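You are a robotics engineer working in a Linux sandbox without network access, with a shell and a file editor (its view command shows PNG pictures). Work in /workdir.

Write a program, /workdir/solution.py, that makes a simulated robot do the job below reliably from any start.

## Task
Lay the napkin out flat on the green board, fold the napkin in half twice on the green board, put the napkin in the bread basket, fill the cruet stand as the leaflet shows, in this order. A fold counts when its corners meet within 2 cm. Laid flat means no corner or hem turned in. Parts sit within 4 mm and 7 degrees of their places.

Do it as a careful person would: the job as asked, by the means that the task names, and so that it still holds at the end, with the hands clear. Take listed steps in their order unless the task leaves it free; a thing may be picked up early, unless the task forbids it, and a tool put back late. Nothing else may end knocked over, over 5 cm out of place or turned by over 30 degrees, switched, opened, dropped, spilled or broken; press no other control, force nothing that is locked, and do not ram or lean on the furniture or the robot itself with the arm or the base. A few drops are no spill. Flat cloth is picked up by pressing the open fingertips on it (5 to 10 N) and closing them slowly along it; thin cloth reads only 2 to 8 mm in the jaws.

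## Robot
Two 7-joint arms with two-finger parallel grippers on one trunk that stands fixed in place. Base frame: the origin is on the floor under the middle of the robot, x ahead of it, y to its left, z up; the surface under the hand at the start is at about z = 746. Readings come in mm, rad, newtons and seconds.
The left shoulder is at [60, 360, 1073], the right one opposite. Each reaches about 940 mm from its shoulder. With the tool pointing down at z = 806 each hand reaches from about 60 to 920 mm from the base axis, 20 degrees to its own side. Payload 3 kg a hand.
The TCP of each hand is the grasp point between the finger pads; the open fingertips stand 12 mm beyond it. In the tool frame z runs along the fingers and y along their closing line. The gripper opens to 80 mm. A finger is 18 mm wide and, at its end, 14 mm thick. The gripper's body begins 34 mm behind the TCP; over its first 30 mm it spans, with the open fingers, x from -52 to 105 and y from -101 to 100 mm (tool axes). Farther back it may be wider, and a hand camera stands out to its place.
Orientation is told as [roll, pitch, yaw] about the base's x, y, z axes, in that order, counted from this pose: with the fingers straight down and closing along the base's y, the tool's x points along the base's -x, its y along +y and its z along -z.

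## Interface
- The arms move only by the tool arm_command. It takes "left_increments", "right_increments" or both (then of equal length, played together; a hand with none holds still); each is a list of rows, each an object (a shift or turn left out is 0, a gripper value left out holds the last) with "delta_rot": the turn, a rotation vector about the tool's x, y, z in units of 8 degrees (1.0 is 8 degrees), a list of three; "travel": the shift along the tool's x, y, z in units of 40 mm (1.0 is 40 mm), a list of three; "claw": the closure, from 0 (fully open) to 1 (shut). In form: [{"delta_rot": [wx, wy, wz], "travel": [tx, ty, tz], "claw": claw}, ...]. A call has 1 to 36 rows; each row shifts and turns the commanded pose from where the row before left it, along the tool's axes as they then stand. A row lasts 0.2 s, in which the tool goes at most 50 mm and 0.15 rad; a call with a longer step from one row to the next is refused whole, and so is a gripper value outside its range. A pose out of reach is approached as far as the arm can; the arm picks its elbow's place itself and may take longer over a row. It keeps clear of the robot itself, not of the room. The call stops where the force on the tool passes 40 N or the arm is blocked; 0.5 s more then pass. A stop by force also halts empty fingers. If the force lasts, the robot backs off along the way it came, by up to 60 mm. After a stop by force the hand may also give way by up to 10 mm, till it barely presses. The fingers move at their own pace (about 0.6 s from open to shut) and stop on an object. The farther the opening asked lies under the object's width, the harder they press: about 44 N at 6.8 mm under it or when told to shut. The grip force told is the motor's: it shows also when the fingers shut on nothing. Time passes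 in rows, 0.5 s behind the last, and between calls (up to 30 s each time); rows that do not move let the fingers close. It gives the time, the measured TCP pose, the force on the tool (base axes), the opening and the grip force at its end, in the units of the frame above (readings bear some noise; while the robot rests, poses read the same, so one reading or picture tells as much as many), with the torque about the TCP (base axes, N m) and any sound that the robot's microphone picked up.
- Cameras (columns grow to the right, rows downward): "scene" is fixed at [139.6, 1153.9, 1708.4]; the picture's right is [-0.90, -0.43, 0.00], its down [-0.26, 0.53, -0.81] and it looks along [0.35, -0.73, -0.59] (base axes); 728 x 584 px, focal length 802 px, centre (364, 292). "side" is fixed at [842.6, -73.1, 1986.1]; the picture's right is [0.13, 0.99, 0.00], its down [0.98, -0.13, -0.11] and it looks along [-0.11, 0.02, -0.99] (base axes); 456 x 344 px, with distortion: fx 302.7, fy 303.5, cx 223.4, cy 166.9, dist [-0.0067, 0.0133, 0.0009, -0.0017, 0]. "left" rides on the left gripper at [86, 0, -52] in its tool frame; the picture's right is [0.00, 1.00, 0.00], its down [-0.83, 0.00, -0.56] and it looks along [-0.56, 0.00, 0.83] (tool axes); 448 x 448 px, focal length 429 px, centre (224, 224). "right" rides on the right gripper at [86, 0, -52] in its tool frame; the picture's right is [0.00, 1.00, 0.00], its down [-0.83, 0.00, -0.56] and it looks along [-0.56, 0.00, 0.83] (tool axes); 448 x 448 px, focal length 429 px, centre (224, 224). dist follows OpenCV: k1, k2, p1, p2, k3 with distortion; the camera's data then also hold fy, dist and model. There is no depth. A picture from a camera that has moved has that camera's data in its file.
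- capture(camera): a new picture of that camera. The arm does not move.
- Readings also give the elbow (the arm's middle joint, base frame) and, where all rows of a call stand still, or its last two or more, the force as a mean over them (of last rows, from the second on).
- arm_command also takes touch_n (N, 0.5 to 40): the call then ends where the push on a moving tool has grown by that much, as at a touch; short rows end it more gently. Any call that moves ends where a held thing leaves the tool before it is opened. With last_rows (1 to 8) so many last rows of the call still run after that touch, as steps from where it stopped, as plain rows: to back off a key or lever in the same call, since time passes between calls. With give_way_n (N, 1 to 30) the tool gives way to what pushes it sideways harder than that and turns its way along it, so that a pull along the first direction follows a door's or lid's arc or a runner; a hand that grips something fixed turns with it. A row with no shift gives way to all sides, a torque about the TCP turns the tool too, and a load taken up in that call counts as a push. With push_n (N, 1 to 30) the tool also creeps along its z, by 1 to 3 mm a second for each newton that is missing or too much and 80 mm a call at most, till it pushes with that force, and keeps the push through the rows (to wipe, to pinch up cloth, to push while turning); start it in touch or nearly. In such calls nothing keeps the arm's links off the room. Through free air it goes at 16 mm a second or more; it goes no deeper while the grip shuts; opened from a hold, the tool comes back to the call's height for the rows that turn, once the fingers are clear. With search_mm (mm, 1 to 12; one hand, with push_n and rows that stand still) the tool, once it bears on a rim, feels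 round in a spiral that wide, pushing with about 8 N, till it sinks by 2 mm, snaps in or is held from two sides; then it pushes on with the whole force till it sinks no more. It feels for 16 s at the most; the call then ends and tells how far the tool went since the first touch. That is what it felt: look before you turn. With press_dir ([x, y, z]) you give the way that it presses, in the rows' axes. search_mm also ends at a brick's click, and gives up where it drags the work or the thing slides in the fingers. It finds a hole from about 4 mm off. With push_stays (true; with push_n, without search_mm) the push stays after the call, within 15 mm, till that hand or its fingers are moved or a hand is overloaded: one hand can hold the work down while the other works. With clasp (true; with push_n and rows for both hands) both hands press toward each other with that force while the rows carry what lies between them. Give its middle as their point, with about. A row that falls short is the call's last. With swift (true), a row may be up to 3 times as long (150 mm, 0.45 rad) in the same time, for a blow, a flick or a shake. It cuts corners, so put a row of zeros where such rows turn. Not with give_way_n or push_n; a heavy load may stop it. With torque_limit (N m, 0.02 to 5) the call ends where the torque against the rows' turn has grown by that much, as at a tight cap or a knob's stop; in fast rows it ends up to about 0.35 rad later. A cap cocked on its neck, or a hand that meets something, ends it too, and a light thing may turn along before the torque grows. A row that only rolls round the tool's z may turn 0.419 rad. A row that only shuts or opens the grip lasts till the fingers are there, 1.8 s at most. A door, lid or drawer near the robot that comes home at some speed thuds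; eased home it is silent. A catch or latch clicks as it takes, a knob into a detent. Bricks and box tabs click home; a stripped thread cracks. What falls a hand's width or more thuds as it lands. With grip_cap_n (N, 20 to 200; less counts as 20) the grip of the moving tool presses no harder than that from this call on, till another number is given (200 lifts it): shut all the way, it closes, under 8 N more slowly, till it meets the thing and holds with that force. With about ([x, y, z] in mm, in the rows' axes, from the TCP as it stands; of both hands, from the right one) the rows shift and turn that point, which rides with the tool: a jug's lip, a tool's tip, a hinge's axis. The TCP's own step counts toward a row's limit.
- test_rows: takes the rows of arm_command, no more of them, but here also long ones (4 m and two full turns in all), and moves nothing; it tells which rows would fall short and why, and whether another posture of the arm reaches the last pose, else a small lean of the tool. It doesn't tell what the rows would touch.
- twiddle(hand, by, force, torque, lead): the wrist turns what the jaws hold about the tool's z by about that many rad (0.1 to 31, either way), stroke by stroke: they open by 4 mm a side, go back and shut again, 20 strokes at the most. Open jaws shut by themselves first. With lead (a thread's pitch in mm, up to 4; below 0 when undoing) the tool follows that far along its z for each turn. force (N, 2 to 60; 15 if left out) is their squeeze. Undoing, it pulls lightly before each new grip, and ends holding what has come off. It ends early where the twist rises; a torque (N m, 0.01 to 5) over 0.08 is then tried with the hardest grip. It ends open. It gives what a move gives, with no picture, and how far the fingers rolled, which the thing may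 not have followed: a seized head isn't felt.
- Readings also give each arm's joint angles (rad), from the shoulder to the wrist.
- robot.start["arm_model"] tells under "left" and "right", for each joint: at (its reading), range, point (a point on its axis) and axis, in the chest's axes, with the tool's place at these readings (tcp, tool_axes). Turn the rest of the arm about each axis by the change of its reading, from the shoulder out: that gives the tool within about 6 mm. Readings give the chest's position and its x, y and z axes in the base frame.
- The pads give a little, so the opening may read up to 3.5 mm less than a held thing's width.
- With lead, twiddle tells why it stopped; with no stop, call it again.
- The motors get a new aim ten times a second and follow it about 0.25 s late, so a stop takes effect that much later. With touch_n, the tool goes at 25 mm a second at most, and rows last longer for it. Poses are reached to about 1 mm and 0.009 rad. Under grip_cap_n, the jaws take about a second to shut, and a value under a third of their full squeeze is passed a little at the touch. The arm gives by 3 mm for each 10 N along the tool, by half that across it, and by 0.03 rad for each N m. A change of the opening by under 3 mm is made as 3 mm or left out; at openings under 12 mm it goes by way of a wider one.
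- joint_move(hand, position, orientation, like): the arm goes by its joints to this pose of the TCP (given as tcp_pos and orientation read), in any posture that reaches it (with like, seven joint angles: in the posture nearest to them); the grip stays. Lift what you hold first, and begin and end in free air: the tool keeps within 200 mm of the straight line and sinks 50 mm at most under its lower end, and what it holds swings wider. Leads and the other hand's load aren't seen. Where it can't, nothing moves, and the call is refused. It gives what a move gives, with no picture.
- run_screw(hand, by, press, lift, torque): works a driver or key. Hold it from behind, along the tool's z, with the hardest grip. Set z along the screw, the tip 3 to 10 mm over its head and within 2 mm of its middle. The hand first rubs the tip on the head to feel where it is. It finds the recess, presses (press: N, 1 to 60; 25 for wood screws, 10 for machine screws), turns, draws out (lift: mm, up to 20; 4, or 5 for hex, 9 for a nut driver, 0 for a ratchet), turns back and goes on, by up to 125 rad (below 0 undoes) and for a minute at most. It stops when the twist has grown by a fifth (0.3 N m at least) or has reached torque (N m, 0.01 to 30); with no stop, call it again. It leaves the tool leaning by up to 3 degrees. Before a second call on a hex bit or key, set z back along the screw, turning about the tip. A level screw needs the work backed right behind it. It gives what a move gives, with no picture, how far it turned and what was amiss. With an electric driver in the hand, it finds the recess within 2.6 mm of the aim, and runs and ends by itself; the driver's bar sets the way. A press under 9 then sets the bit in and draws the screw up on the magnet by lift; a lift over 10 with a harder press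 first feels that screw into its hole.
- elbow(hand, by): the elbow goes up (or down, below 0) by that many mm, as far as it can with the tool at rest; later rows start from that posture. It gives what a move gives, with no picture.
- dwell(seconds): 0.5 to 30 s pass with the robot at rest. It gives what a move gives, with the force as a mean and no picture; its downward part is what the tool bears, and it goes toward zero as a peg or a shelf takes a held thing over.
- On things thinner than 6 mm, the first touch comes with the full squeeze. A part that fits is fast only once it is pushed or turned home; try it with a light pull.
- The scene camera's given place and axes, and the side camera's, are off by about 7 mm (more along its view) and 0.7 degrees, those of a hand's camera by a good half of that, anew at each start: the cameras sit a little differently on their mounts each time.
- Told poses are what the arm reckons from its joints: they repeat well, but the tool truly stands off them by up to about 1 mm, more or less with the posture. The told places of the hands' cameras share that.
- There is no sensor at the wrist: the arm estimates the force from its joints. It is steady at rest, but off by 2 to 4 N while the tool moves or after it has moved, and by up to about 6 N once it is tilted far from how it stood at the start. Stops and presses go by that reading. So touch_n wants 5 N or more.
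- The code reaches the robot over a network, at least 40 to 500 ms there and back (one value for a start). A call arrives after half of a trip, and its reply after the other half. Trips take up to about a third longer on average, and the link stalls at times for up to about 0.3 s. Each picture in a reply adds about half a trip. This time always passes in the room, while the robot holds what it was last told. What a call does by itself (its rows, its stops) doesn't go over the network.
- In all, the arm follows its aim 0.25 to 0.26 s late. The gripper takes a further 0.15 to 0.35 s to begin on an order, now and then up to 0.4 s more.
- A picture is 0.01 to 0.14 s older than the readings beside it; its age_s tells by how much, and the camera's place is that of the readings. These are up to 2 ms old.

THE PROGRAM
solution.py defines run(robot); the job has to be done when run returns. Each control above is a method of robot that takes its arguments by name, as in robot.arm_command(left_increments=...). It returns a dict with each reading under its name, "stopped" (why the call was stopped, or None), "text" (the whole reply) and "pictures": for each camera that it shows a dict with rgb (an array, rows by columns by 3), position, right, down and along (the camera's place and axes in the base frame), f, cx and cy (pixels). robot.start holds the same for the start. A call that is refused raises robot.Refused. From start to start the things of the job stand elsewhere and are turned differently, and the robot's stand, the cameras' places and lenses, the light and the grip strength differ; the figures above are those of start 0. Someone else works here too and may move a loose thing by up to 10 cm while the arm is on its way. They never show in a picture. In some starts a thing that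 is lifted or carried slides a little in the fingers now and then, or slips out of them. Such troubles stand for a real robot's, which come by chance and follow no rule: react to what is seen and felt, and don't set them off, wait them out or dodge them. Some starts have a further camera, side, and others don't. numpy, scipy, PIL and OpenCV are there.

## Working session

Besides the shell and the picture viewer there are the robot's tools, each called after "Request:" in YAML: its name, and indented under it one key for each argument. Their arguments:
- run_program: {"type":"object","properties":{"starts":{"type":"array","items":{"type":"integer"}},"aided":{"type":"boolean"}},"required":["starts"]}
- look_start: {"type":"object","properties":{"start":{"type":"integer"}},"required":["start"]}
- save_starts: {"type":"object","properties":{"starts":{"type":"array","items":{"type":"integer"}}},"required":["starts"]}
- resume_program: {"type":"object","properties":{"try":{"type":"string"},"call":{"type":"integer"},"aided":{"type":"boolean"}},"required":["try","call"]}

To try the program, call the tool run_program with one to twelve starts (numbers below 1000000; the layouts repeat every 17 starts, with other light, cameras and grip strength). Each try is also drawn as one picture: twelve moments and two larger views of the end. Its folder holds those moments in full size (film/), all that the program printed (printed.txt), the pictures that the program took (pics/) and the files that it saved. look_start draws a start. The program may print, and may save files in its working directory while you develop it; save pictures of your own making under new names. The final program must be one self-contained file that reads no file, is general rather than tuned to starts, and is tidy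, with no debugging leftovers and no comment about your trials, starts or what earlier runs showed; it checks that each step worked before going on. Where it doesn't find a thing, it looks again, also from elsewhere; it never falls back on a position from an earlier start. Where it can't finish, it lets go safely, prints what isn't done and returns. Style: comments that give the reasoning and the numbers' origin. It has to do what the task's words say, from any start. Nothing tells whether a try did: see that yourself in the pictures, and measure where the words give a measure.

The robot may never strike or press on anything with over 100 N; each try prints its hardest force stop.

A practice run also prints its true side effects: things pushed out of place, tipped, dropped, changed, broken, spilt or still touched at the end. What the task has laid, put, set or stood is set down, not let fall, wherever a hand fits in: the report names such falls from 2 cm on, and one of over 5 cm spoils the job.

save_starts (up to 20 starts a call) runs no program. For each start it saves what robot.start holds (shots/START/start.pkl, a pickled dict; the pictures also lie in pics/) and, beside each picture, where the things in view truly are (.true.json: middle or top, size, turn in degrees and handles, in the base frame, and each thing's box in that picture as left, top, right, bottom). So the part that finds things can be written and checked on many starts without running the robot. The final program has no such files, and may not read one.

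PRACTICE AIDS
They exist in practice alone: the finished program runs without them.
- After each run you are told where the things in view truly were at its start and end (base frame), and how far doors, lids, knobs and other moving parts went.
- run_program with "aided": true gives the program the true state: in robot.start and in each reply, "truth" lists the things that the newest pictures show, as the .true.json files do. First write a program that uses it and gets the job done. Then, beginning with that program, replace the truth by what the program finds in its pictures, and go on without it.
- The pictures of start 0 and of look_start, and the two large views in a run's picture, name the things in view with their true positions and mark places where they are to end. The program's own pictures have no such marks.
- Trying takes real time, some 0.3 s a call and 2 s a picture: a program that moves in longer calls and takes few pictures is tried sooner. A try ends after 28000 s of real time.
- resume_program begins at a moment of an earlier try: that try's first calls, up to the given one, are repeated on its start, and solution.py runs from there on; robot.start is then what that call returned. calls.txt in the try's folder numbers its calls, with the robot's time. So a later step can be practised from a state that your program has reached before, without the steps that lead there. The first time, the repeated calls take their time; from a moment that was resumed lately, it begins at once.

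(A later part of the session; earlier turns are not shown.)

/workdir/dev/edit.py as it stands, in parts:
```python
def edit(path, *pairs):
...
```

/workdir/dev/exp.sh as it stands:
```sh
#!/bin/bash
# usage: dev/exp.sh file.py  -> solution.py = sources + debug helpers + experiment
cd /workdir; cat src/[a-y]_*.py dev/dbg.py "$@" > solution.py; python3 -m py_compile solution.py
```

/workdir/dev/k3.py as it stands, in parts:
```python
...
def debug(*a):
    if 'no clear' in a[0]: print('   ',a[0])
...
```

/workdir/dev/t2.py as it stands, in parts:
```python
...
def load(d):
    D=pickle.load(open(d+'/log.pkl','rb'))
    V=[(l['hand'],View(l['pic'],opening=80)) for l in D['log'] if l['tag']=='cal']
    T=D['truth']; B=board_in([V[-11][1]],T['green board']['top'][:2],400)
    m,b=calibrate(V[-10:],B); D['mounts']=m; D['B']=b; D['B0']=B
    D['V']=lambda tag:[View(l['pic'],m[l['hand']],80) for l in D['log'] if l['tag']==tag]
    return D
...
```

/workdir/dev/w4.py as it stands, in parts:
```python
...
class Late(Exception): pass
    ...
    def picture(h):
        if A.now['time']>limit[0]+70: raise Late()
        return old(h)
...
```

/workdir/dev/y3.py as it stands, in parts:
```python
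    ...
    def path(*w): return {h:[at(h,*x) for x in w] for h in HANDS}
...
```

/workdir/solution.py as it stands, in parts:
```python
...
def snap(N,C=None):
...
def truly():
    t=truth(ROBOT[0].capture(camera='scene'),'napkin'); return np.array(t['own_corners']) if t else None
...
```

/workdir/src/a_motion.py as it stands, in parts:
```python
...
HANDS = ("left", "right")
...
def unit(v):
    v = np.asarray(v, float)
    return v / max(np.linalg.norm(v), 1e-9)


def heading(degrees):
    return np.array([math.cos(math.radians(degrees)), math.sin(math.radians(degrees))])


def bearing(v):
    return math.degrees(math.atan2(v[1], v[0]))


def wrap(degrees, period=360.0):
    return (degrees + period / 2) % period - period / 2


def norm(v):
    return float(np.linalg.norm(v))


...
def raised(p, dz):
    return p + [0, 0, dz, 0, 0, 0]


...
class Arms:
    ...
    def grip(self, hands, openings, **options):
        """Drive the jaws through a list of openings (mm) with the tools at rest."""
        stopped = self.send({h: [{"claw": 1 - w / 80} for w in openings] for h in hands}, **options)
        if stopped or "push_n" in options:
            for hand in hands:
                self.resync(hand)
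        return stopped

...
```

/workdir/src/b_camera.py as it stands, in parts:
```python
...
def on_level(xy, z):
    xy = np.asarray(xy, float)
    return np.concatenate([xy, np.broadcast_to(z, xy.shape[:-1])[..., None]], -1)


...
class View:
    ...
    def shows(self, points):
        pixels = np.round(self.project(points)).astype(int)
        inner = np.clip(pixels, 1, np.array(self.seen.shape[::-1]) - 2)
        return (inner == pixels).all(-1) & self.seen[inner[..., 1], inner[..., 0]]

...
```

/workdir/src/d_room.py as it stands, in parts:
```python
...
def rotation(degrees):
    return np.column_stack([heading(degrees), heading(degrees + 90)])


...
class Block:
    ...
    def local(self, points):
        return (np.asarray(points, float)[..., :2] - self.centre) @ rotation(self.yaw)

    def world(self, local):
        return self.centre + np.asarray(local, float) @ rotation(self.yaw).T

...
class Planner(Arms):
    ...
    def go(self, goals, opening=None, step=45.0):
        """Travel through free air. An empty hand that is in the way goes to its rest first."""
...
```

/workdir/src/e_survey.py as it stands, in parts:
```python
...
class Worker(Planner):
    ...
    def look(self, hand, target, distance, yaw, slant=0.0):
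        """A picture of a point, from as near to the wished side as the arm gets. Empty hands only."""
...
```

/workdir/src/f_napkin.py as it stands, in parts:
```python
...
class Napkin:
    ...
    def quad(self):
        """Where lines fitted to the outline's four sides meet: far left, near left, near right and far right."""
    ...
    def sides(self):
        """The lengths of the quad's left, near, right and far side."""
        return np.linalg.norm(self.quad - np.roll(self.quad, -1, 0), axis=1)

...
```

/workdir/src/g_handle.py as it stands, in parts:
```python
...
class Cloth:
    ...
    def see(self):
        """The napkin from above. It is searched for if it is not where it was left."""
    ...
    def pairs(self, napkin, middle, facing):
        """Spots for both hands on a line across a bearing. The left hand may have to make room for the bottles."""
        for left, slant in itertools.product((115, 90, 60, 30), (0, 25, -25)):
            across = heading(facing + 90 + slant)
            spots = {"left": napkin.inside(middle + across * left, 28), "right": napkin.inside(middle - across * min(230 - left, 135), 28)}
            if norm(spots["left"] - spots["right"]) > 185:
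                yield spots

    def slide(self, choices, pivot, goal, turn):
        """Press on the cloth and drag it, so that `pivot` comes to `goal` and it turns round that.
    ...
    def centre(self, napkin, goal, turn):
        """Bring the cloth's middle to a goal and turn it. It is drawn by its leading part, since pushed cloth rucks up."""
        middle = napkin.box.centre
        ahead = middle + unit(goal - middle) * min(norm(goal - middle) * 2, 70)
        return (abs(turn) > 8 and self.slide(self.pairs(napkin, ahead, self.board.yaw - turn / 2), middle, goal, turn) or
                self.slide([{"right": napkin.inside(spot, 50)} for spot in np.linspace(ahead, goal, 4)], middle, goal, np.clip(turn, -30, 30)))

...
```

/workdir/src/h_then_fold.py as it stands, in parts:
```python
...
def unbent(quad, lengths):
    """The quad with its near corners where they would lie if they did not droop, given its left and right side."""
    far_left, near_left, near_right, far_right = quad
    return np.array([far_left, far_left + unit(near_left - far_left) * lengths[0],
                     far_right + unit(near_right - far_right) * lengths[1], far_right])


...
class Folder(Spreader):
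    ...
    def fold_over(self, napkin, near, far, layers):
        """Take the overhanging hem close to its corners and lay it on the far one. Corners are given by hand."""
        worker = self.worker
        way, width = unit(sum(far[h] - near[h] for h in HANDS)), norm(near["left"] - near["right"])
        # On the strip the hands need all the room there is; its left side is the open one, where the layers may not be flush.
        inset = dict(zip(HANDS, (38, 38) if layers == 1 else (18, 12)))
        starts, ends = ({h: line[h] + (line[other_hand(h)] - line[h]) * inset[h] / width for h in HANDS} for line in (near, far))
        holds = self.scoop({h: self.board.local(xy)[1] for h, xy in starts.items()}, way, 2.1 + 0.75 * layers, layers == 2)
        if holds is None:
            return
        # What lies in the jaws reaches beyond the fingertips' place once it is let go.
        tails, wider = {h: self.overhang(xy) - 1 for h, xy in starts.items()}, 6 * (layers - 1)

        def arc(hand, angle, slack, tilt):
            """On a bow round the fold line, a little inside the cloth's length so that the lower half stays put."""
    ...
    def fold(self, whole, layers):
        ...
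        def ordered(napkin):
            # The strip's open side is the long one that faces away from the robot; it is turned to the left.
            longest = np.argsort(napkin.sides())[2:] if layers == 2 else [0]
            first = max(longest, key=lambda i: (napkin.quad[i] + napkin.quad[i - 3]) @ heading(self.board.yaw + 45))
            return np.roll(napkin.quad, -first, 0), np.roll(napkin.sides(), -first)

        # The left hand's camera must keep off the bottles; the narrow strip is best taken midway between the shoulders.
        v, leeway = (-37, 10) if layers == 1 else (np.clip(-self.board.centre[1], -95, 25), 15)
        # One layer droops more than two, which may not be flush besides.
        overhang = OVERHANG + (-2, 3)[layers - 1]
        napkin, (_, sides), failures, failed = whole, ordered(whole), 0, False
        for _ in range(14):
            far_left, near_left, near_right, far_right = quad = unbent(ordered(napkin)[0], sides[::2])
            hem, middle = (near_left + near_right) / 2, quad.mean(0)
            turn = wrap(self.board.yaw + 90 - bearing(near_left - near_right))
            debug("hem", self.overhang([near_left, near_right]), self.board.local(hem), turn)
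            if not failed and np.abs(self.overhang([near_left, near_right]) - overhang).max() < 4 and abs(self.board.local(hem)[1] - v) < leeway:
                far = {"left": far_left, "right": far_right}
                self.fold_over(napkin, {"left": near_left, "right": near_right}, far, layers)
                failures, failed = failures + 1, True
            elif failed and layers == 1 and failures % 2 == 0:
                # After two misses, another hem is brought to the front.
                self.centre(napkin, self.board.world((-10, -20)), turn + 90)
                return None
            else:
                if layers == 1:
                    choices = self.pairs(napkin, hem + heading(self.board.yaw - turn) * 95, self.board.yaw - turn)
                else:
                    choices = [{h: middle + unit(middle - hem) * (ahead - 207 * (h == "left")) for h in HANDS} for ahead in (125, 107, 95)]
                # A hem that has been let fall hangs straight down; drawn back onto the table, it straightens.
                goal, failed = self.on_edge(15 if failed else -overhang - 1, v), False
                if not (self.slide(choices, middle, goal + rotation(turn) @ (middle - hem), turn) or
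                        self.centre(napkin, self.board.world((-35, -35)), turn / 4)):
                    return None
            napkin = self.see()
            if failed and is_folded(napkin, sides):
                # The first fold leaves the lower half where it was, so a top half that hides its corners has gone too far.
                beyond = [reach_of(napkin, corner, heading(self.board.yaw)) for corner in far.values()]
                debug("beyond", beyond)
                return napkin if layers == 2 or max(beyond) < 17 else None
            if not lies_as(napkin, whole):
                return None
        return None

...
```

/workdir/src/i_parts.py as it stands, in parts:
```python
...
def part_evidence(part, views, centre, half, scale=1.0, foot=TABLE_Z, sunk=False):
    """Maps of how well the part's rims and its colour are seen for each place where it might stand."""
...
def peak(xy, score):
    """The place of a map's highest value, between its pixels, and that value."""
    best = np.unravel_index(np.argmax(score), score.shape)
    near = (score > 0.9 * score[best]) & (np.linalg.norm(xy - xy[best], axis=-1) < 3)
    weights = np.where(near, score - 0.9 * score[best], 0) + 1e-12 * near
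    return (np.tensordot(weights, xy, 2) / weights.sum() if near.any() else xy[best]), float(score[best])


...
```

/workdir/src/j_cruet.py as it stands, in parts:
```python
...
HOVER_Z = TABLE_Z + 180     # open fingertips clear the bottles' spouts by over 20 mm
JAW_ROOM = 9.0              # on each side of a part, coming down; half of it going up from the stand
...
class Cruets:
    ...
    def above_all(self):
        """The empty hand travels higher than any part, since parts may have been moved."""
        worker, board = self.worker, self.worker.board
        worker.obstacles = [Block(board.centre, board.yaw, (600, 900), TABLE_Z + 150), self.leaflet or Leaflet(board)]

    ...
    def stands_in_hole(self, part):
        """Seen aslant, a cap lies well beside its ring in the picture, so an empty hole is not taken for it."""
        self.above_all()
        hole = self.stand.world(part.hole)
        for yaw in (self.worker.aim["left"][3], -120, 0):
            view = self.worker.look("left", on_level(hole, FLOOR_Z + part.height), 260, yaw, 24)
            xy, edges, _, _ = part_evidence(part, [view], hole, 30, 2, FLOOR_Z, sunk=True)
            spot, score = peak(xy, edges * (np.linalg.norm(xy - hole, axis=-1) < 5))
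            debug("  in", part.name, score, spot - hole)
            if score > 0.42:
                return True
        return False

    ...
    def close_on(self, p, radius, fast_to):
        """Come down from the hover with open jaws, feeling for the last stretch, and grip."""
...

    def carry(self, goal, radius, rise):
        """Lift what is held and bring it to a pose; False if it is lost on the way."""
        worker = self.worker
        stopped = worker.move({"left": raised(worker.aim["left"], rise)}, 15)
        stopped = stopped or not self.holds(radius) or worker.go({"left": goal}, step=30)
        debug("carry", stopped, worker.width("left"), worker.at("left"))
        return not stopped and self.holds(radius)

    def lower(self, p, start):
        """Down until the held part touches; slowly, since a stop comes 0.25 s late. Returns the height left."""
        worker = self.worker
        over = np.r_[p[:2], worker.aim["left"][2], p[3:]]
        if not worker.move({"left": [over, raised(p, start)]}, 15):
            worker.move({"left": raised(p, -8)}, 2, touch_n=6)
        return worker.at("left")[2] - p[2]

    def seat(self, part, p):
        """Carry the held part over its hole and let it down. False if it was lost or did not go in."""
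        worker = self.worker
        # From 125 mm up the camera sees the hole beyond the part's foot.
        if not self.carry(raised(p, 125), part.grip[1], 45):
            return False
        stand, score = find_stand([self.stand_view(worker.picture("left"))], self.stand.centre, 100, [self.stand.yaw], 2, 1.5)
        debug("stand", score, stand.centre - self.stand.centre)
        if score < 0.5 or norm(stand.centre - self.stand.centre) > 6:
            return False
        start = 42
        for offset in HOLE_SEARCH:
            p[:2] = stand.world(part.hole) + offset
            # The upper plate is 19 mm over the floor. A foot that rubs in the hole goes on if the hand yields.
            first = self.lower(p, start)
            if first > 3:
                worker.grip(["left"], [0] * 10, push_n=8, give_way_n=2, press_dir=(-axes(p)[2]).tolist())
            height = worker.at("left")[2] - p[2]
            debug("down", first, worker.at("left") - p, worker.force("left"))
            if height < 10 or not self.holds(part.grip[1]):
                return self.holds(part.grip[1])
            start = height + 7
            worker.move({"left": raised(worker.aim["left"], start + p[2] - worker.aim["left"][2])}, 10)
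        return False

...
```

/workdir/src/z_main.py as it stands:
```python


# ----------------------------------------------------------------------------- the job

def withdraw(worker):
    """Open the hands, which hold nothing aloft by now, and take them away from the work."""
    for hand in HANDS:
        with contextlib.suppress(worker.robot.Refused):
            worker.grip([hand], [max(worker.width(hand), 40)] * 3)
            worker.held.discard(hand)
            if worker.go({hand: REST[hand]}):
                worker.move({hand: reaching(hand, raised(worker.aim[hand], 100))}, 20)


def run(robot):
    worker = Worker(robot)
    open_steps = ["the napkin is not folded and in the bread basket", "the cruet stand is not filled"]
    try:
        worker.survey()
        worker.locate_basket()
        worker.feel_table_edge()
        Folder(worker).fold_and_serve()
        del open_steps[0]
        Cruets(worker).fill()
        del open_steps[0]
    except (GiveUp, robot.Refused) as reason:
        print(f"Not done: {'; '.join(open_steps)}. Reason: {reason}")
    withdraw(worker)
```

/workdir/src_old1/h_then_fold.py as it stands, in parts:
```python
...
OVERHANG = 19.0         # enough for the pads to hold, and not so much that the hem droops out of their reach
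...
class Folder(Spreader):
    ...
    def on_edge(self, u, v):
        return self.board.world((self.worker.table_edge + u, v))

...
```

```bash
cd /workdir; cat dev/w1.py dev/w4.py dev/w3.py dev/edit.py; grep -n "  in \|^down\|^stand" runs/102_start94/debug.txt | cut -c1-150; ls runs/102_start94; python - <<'E'
import json,glob
f=sorted(glob.glob('/workdir/shots/*/pics/*scene.true.json'))[0]
for t in json.load(open(f)) if isinstance(json.load(open(f)),list) else json.load(open(f)).get('things'): print(str(t)[:330])
E
```

```text
LIMIT=1000
class Late(Exception): pass
def run(robot):
    robot=Logged(robot,0); ROBOT.append(robot); A=Worker(robot); old=A.picture; limit=[LIMIT]
    def picture(h):
        if A.now['time']>limit[0]: raise Late()
        return old(h)
    A.picture=picture
    A.survey(); debug('MOUNTS',{h:m for h,m in A.mounts.items()},A.board.centre,A.board.yaw)
    A.locate_basket(); A.feel_table_edge(); C=Folder(A)
    pickle.dump((A.mounts,A.board.centre,A.board.yaw,A.basket.centre,A.basket.yaw,A.table_edge),open('cal.pkl','wb'))
    try:
        C.fold_and_serve(); debug('SERVED',A.now['time'],'#%d'%robot.n)
    except (GiveUp,Late) as e:
        debug('GIVEUP',repr(e)); return
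    limit[0]=1200
    try:
        Cruets(A).fill(); debug('FILLED',A.now['time'])
    except (GiveUp,Late) as e: debug('GIVEUP',repr(e)); return
    withdraw(A)
LIMIT=800
class Late(Exception): pass
def run(robot):
    robot=Logged(robot,0); ROBOT.append(robot); A=Worker(robot); old=A.picture; limit=[LIMIT]
    def picture(h):
        if A.now['time']>limit[0]+70: raise Late()
        return old(h)
    A.picture=picture
    A.survey(); debug('MOUNTS',{h:m for h,m in A.mounts.items()},A.board.centre,A.board.yaw)
    A.locate_basket(); A.feel_table_edge(); C=Folder(A)
    pickle.dump((A.mounts,A.board.centre,A.board.yaw,A.basket.centre,A.basket.yaw,A.table_edge),open('cal.pkl','wb'))
    try:
        Cruets(A).fill(); debug('FILLED',A.now['time'])
    except (GiveUp,Late) as e: debug('GIVEUP',repr(e)); return
    A.go({'left':REST['left']}); A.keep_to_board(); scan=C.scan
    def scan2(h):
        if A.now['time']>LIMIT-100: raise Late()
        return scan(h)
    C.scan=scan2
    try:
        C.fold_and_serve(); debug('SERVED',A.now['time'],'#%d'%robot.n)
    except (GiveUp,Late) as e:
        debug('GIVEUP',repr(e)); return
LIMIT=470
class Late(Exception): pass
def run(robot):
    robot,A=known(robot); C=Folder(A); old=C.see; scan=C.scan
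    def see():
        N=old()
        if A.now['time']>LIMIT+60*(N.area<0.55*SIDE**2 and N.dents()[1]<12): raise Late()
        return N
    def scan2(h):
        if A.now['time']>LIMIT: raise Late()
        return scan(h)
    C.see=see; C.scan=scan2
    try: C.fold_and_serve(); debug('SERVED',A.now['time'])
    except (GiveUp,Late) as e: debug('GIVEUP',repr(e))
def edit(path, *pairs):
    s=open(path).read()
    for p in pairs:
        if len(p)==2:
            assert s.count(p[0])==1,(path,p[0][:60],s.count(p[0])); s=s.replace(*p)
        else:
            a=s.index(p[0]); b=s.index(p[1],a) if p[1] else len(s); s=s[:a]+p[2]+s[b:]
    open(path,'w').write(s)
14:stand 1.64 [-0.74 -1.19]
15:down 0.30 [0.27 0.03 0.30 0.11 0.23 -0.01] [1.60 0.30 -1.00]
16:  in chilli oil bottle 0.91 [0.88 -0.64]
20:stand 1.76 [-0.43 -0.14]
21:down -0.90 [0.73 0.27 -0.90 0.08 0.11 -0.42] [1.00 0.40 -3.1]
22:  in oil cruet 1.16 [0.25 -1.22]
26:stand 1.62 [-0.24 0.51]
27:down 0.20 [-0.17 -0.37 0.20 -0.13 0.18 0.11] [0.60 2.20 -2.40]
28:  in vinegar cruet 1.24 [0.64 0.78]
32:stand 1.75 [-0.41 -1.09]
33:down -0.60 [0.83 0.48 -0.60 0.22 -0.01 0.09] [2.20 0.10 -0.30]
34:  in toothpick holder 0.55 [0.35 -0.86]
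38:stand 1.90 [-0.91 -0.79]
39:down 0.00 [-0.57 -0.67 0.00 -0.12 0.04 0.04] [1.10 0.90 1.40]
40:  in salt shaker 0.72 [-0.51 -2.13]
44:stand 1.71 [0.58 -1.09]
45:down -0.70 [0.13 0.03 -0.70 -0.11 0.34 -0.07] [2.00 1.10 -0.10]
46:  in pepper shaker 0.72 [1.87 -1.00]
cal.pkl
calls.txt
debug.txt
film
film.png
n01.png
n02.png
n03.png
n04.png
n05.png
pics
printed.txt
solution.py
{'name': 'napkin', 'centre': [586.0, -309.0, 758.0], 'corners': [[460.0, -348.0, 775.0], [648.0, -384.0, 748.0], [685.0, -262.0, 750.0], [512.0, -215.0, 741.0]], 'top_z': 805.0, 'own_corners': [[638.0, -295.0, 740.0], [674.0, -344.0, 762.0], [602.0, -392.0, 778.0], [512.0, -215.0, 741.0]], 'lies_open': 0.29, 'box': [421, 209, 53
{'name': 'green board', 'top': [645.0, 40.0, 746.0], 'size': [420.0, 410.0], 'yaw': 90.0}
{'name': 'bread basket', 'top': [860.0, -352.0, 745.0], 'size': [227.0, 227.0], 'yaw': -89.0}
{'name': 'cruet stand', 'centre': [739.0, 482.0, 796.0], 'size': [176.0, 120.0, 113.0], 'yaw': -112.0, 'tilt': 0, 'foot_top_z': [740.0, 853.0], 'box': [143, 408, 274, 511]}
{'name': 'oil cruet', 'centre': [476.0, 279.0, 810.0], 'size': [42.0, 42.0, 140.0], 'yaw': -132.0, 'tilt': 0, 'foot_top_z': [740.0, 880.0], 'box': [400, 367, 427, 439]}
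{'name': 'chilli oil bottle', 'centre': [731.0, 284.0, 789.0], 'size': [26.0, 26.0, 98.0], 'yaw': -150.0, 'tilt': 0, 'foot_top_z': [740.0, 838.0], 'box': [268, 342, 285, 392]}
{'name': 'vinegar cruet', 'centre': [606.0, 373.0, 810.0], 'size': [42.0, 42.0, 140.0], 'yaw': -104.0, 'tilt': 0, 'foot_top_z': [740.0, 880.0], 'box': [301, 379, 329, 452]}
{'name': 'salt shaker', 'centre': [603.0, 552.0, 773.0], 'size': [33.0, 33.0, 66.0], 'yaw': 129.0, 'tilt': 0, 'foot_top_z': [740.0, 806.0], 'box': [245, 489, 271, 534]}
{'name': 'toothpick holder', 'centre': [612.0, 479.0, 771.0], 'size': [32.0, 32.0, 62.0], 'yaw': -154.0, 'tilt': 0, 'foot_top_z': [740.0, 802.0], 'box': [267, 456, 290, 496]}
{'name': 'pepper shaker', 'centre': [548.0, 302.0, 773.0], 'size': [33.0, 33.0, 66.0], 'yaw': 99.0, 'tilt': 0, 'foot_top_z': [740.0, 806.0], 'box': [357, 392, 377, 433]}
{'name': 'cruet stand leaflet', 'centre': [965.0, 375.0, 873.0], 'size': [420.0, 193.0, 265.0], 'yaw': -84.0, 'tilt': 0, 'foot_top_z': [740.0, 1005.0], 'box': [0, 191, 240, 480]}
```

```bash
cd /workdir; cp -r src src_bak_102; cat > /tmp/e.py <<'E'
import sys; sys.path.insert(0,'dev')
from edit import edit
edit('src/j_cruet.py',('''        worker = self.worker
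        self.above_all()
        if worker.go({"left": raised(p, HOVER_Z - p[2])}, 2 * (part.grip[1] + JAW_ROOM)):
            return False
''','''    def carry(self, goal''','''        worker, foot = self.worker, p[2] - part.grip[0]
        hover, opening = {"left": raised(p, HOVER_Z - p[2])}, 2 * (part.grip[1] + JAW_ROOM)
        self.above_all()
        if worker.go(hover, opening):
            return False
        view = worker.picture("left")
        # A tool that leans forward looks past the part.
        if not view.shows(on_level([p[:2] + heading(a) * part.radius for a in range(0, 360, 45)], foot)).all():
            view = worker.look("left", on_level(p[:2], foot + 30), 280, p[3], 24)
            if worker.go(hover, opening):
                return False
        xy, edges, colour, _ = part_evidence(part, [view], p[:2], 30, 2, foot)
        spot, score = peak(xy, edges * (colour > 0.2))
        debug("hover", part.name, score, spot - p[:2], p[3:])
        if score < 0.42 or norm(spot - p[:2]) > 10:
            return False
        p[:2] = spot
        return self.close_on(p, part.grip[1], part.height - part.grip[0] + 16)

'''))
edit('src/h_then_fold.py',
('''        # One layer droops more than two, which may not be flush besides.
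''','''            napkin = self.see()
            if failed and is_folded''','''        # One layer droops more than two, which may not be flush besides.
        overhang = OVERHANG + (0, 3)[layers - 1]
        napkin, (_, sides), failures, failed, slides = whole, ordered(whole), 0, False, 0
        for _ in range(16):
            shown = ordered(napkin)[0]
            far_left, near_left, near_right, far_right = quad = unbent(shown, sides[::2])
            hem, middle, over = (near_left + near_right) / 2, quad.mean(0), self.overhang([near_left, near_right])
            turn = wrap(self.board.yaw + 90 - bearing(near_left - near_right))
            debug("hem", over, self.board.local(hem), turn, "shown", self.overhang(shown[1:3]))
            if failed and (over - self.overhang(shown[1:3])).max() < 5 and over.max() < 21:
                # A hem that was missed though it stands out stiffly has to reach farther.
                overhang, failed = over.mean() + 6, False
            # Small slides only stretch the cloth, so each one makes the aim less strict.
            if not failed and np.abs(over - overhang).max() < 3 + slides and abs(self.board.local(hem)[1] - v) < leeway + slides:
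                far = {"left": far_left, "right": far_right}
                self.fold_over(napkin, {"left": near_left, "right": near_right}, far, layers)
                failures, failed, slides = failures + 1, True, 0
            elif failed and layers == 1 and failures >= 2:
                # After two misses, another hem is brought to the front.
                self.centre(napkin, self.board.world((-10, -20)), turn + 90)
                return None
            else:
                if layers == 1:
                    choices = self.pairs(napkin, hem + heading(self.board.yaw - turn) * (215 if failed else 95), self.board.yaw - turn)
                else:
                    choices = [{h: middle + unit(middle - hem) * (ahead - 207 * (h == "left")) for h in HANDS} for ahead in (125, 107, 95)]
                # A hem that has been let fall hangs straight down; drawn back onto the table, it straightens.
                goal, failed, slides = self.on_edge(15 if failed else -overhang - 1.5, v), False, slides + (not failed)
                if not (self.slide(choices, middle, goal + rotation(turn) @ (middle - hem), turn) or
                        self.centre(napkin, self.board.world((-35, -35)), turn / 4)):
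                    return None
'''))
E
python /tmp/e.py; grep -n "debug\|snap(\|truly\|ROBOT\|truth" src/*.py | cut -c1-190
```

```text
src/d_room.py:145:                debug("unwind", hand, goal, self.now[hand + "_joint angles"], self.at(hand) - goal)
src/e_survey.py:172:                    debug("basket", basket.centre, basket.yaw, basket.half)
src/e_survey.py:187:            debug("edge", edge, self.force("right"), touched)
src/g_handle.py:77:                    snap(napkin)
src/g_handle.py:106:            debug("press stopped", stopped[:70], poses)
src/g_handle.py:137:            debug("pinch", p, napkin.plan.at(napkin.depth, xy[None]), worker.width("right"))
src/g_handle.py:146:            debug("play no clear way", stations)
src/g_handle.py:156:            debug("play", str(stopped)[:60], lost, {h: worker.at(h) for h in stations[0]})
src/g_handle.py:191:        debug("smooth", tip, len(plans), plans and min(plan[0] for plan in plans))
src/g_handle.py:231:        debug("slide", pivot, goal, turn, tracks and [track[0][:2] for track in tracks.values()])
src/g_handle.py:288:        debug("scoop", stopped, [worker.width(h) for h in spots], [hold.aside for hold in holds.values()],
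src/h_spread.py:30:        debug("   true", yaw, ROBOT[0].n, (truth(ROBOT[0].last, "napkin") or {}).get("own_corners"))
src/h_spread.py:37:            debug("scan no way")
src/h_spread.py:69:        debug("catch", lowest, "hang", worker.aim[holder][2] - drape.tip()[2], "yaw", yaw, approach, lag, target, thick)
src/h_spread.py:73:        debug("  width", worker.width(taker))
src/h_spread.py:142:        debug("lay", span, cloth_side, stations[-1])
src/h_spread.py:196:            debug("t", self.worker.now["time"], "area", spread, (napkin.sides(), napkin.dents()) if spread > 0.8 else "")
src/h_spread.py:212:            debug("hem", hem, side, patience)
src/h_then_fold.py:16:        debug("folded?", longer, wider, corners, along, napkin.unevenness())
src/h_then_fold.py:84:        debug("moved", moved, tails, far)
src/h_then_fold.py:85:        debug("  true", truly())
src/h_then_fold.py:92:            debug("  opened", truly())
src/h_then_fold.py:97:                debug("  stroked", truly())
src/h_then_fold.py:120:            debug("hem", over, self.board.local(hem), turn, "shown", self.overhang(shown[1:3]))
src/h_then_fold.py:147:                debug("beyond", beyond)
src/h_then_fold.py:167:        debug("basket plans", [plan[0] for plan in plans])
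src/h_then_fold.py:197:            debug("in basket", worker.basket.local(packet.quad.mean(0)), packet.sides(), packet.unevenness())
src/j_cruet.py:75:            debug("survey", score, self.stand.centre, self.stand.yaw, {p.name[:4]: s for p, s in self.standing.items()},
src/j_cruet.py:99:                debug("lying?", part.name, score)
src/j_cruet.py:111:        debug("shaker", light)
src/j_cruet.py:132:            debug("  in", part.name, score, spot - hole)
src/j_cruet.py:155:        debug("grip", stopped, worker.width("left"), worker.at("left") - p)
src/j_cruet.py:176:        debug("hover", part.name, score, spot - p[:2], p[3:])
src/j_cruet.py:187:        debug("carry", stopped, worker.width("left"), worker.at("left"))
src/j_cruet.py:205:        debug("stand", score, stand.centre - self.stand.centre)
src/j_cruet.py:216:            debug("down", first, worker.at("left") - p, worker.force("left"))
src/j_cruet.py:264:        debug("stand up", part.name, upright, take, put)
src/j_cruet.py:270:                debug("put", self.lower(put, 18))
src/j_cruet.py:295:                    debug("hindrance", hindrance)
```

```bash
cd /workdir; cat > /tmp/e.py <<'E'
import sys; sys.path.insert(0,'dev')
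from edit import edit
edit('src/j_cruet.py',('''                debug("put", self.lower(put, 18))
''','''                self.lower(put, 18)
'''),('''            first = self.lower(p, start)
            if first > 3:
''','''            if self.lower(p, start) > 3:
'''),('debug("down", first, ','debug("down", '))
E
python /tmp/e.py; cat > dev/tidy.py <<'E'
# builds the final file: sources without the logging calls
import ast,glob,sys
src=open('/workdir/src/0_head.txt').read()+''.join(open(f).read() for f in sorted(glob.glob('/workdir/src/[a-z]_*.py')))
tree=ast.parse(src); drop=set()
def islog(n):
    if isinstance(n,ast.Expr) and isinstance(n.value,ast.Call) and getattr(n.value.func,'id','') in('debug','snap'): return True
    return isinstance(n,ast.If) and not n.orelse and all(map(islog,n.body))
for n in ast.walk(tree):
    if isinstance(n,ast.stmt) and islog(n): drop|=set(range(n.lineno,n.end_lineno+1))
out='\n'.join(l for i,l in enumerate(src.split('\n'),1) if i not in drop)
tree=ast.parse(out)
for w in('debug','snap(','truly','ROBOT','truth'): assert w not in out,w
# unused locals
for f in ast.walk(tree):
    if isinstance(f,ast.FunctionDef):
        st={n.id for n in ast.walk(f) if isinstance(n,ast.Name) and isinstance(n.ctx,ast.Store)}|{a.arg for a in f.args.args}
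        ld={n.id for n in ast.walk(f) if isinstance(n,ast.Name) and not isinstance(n.ctx,ast.Store)}
        for x in st-ld-{'_','self'}: print('unused',f.name,x)
names={n.id for n in ast.walk(tree) if isinstance(n,ast.Name) and isinstance(n.ctx,ast.Load)}|{n.attr for n in ast.walk(tree) if isinstance(n,ast.Attribute) and isinstance(n.ctx,ast.Load)}
for n in ast.walk(tree):
    if isinstance(n,(ast.FunctionDef,ast.ClassDef)) and n.name not in names and n.name not in('run','__init__'): print('never used',n.name)
    if isinstance(n,ast.Attribute) and isinstance(n.ctx,ast.Store) and n.attr not in names: print('never read',n.attr)
for n in tree.body:
    if isinstance(n,ast.Assign):
        for x in ast.walk(n):
            if isinstance(x,ast.Name) and isinstance(x.ctx,ast.Store) and x.id not in names: print('never used',x.id)
open(sys.argv[1] if len(sys.argv)>1 else '/workdir/solution.py','w').write(out); print(len(out.split('\n')),'lines, longest',max(map(len,out.split('\n'))))
E
cat > src/0_head.txt <<'E'
"""Lays a napkin flat, folds it twice, puts it in the bread basket, and fills a cruet stand.

All is found with the hand cameras, whose mounts are first fitted to the edges of the green board. The napkin is opened
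in the air. To be folded or carried it is slid a little over the table's front edge and taken by its faces. Each step is
checked in a new picture and made again if it has failed. Lengths are in mm and angles in degrees, in the base frame.
"""
E
python dev/tidy.py /tmp/final.py; python dev/names.py /tmp/final.py; cat dev/names.py
```

```text
unused stands_in_hole spot
2150 lines, longest 165
undefined set()
unused []
attrs undefined set()
# poor man's pyflakes: global names that are used but never defined, and defined but never used
import ast,builtins,sys,re
src=open(sys.argv[1]).read(); t=ast.parse(src)
defined=set(dir(builtins))
for n in ast.walk(t):
    if isinstance(n,(ast.FunctionDef,ast.ClassDef)): defined.add(n.name)
    elif isinstance(n,ast.arg): defined.add(n.arg)
    elif isinstance(n,ast.Name) and isinstance(n.ctx,ast.Store): defined.add(n.id)
    elif isinstance(n,ast.alias): defined.add((n.asname or n.name).split('.')[0])
    elif isinstance(n,ast.ExceptHandler) and n.name: defined.add(n.name)
used={n.id for n in ast.walk(t) if isinstance(n,ast.Name) and isinstance(n.ctx,ast.Load)}
attrs={n.attr for n in ast.walk(t) if isinstance(n,ast.Attribute) and isinstance(n.ctx,ast.Load)}
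print('undefined',used-defined)
print('unused',sorted(d for d in defined-set(dir(builtins)) if d not in used|attrs and not d.startswith('_')))
stored={n.attr for n in ast.walk(t) if isinstance(n,ast.Attribute) and isinstance(n.ctx,ast.Store)}|defined
own={n.attr for n in ast.walk(t) if isinstance(n,ast.Attribute) and isinstance(n.value,ast.Name) and n.value.id in('self','worker','napkin','drape','part','view','plan','board','packet')}
print('attrs undefined',own-stored)
```

```bash
cd /workdir; cat > /tmp/e.py <<'E'
import sys; sys.path.insert(0,'dev')
from edit import edit
edit('src/j_cruet.py',('''            spot, score = peak(xy, edges * (np.linalg.norm(xy - hole, axis=-1) < 5))
            debug("  in", part.name, score, spot - hole)
''','''            _, score = peak(xy, edges * (np.linalg.norm(xy - hole, axis=-1) < 5))
            debug("  in", part.name, score)
'''))
edit('dev/w1.py',('LIMIT=1000','LIMIT=1150'),('limit[0]=1200','limit[0]=1350'),("    withdraw(A)","    withdraw(A); debug('END',truly())"))
E
python /tmp/e.py; dev/exp.sh src/z_main.py dev/w1.py; python dev/names.py solution.py
```

```text
undefined set()
unused ['OFFSET', 'nap', 'os', 'peek', 'time']
attrs undefined set()
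```

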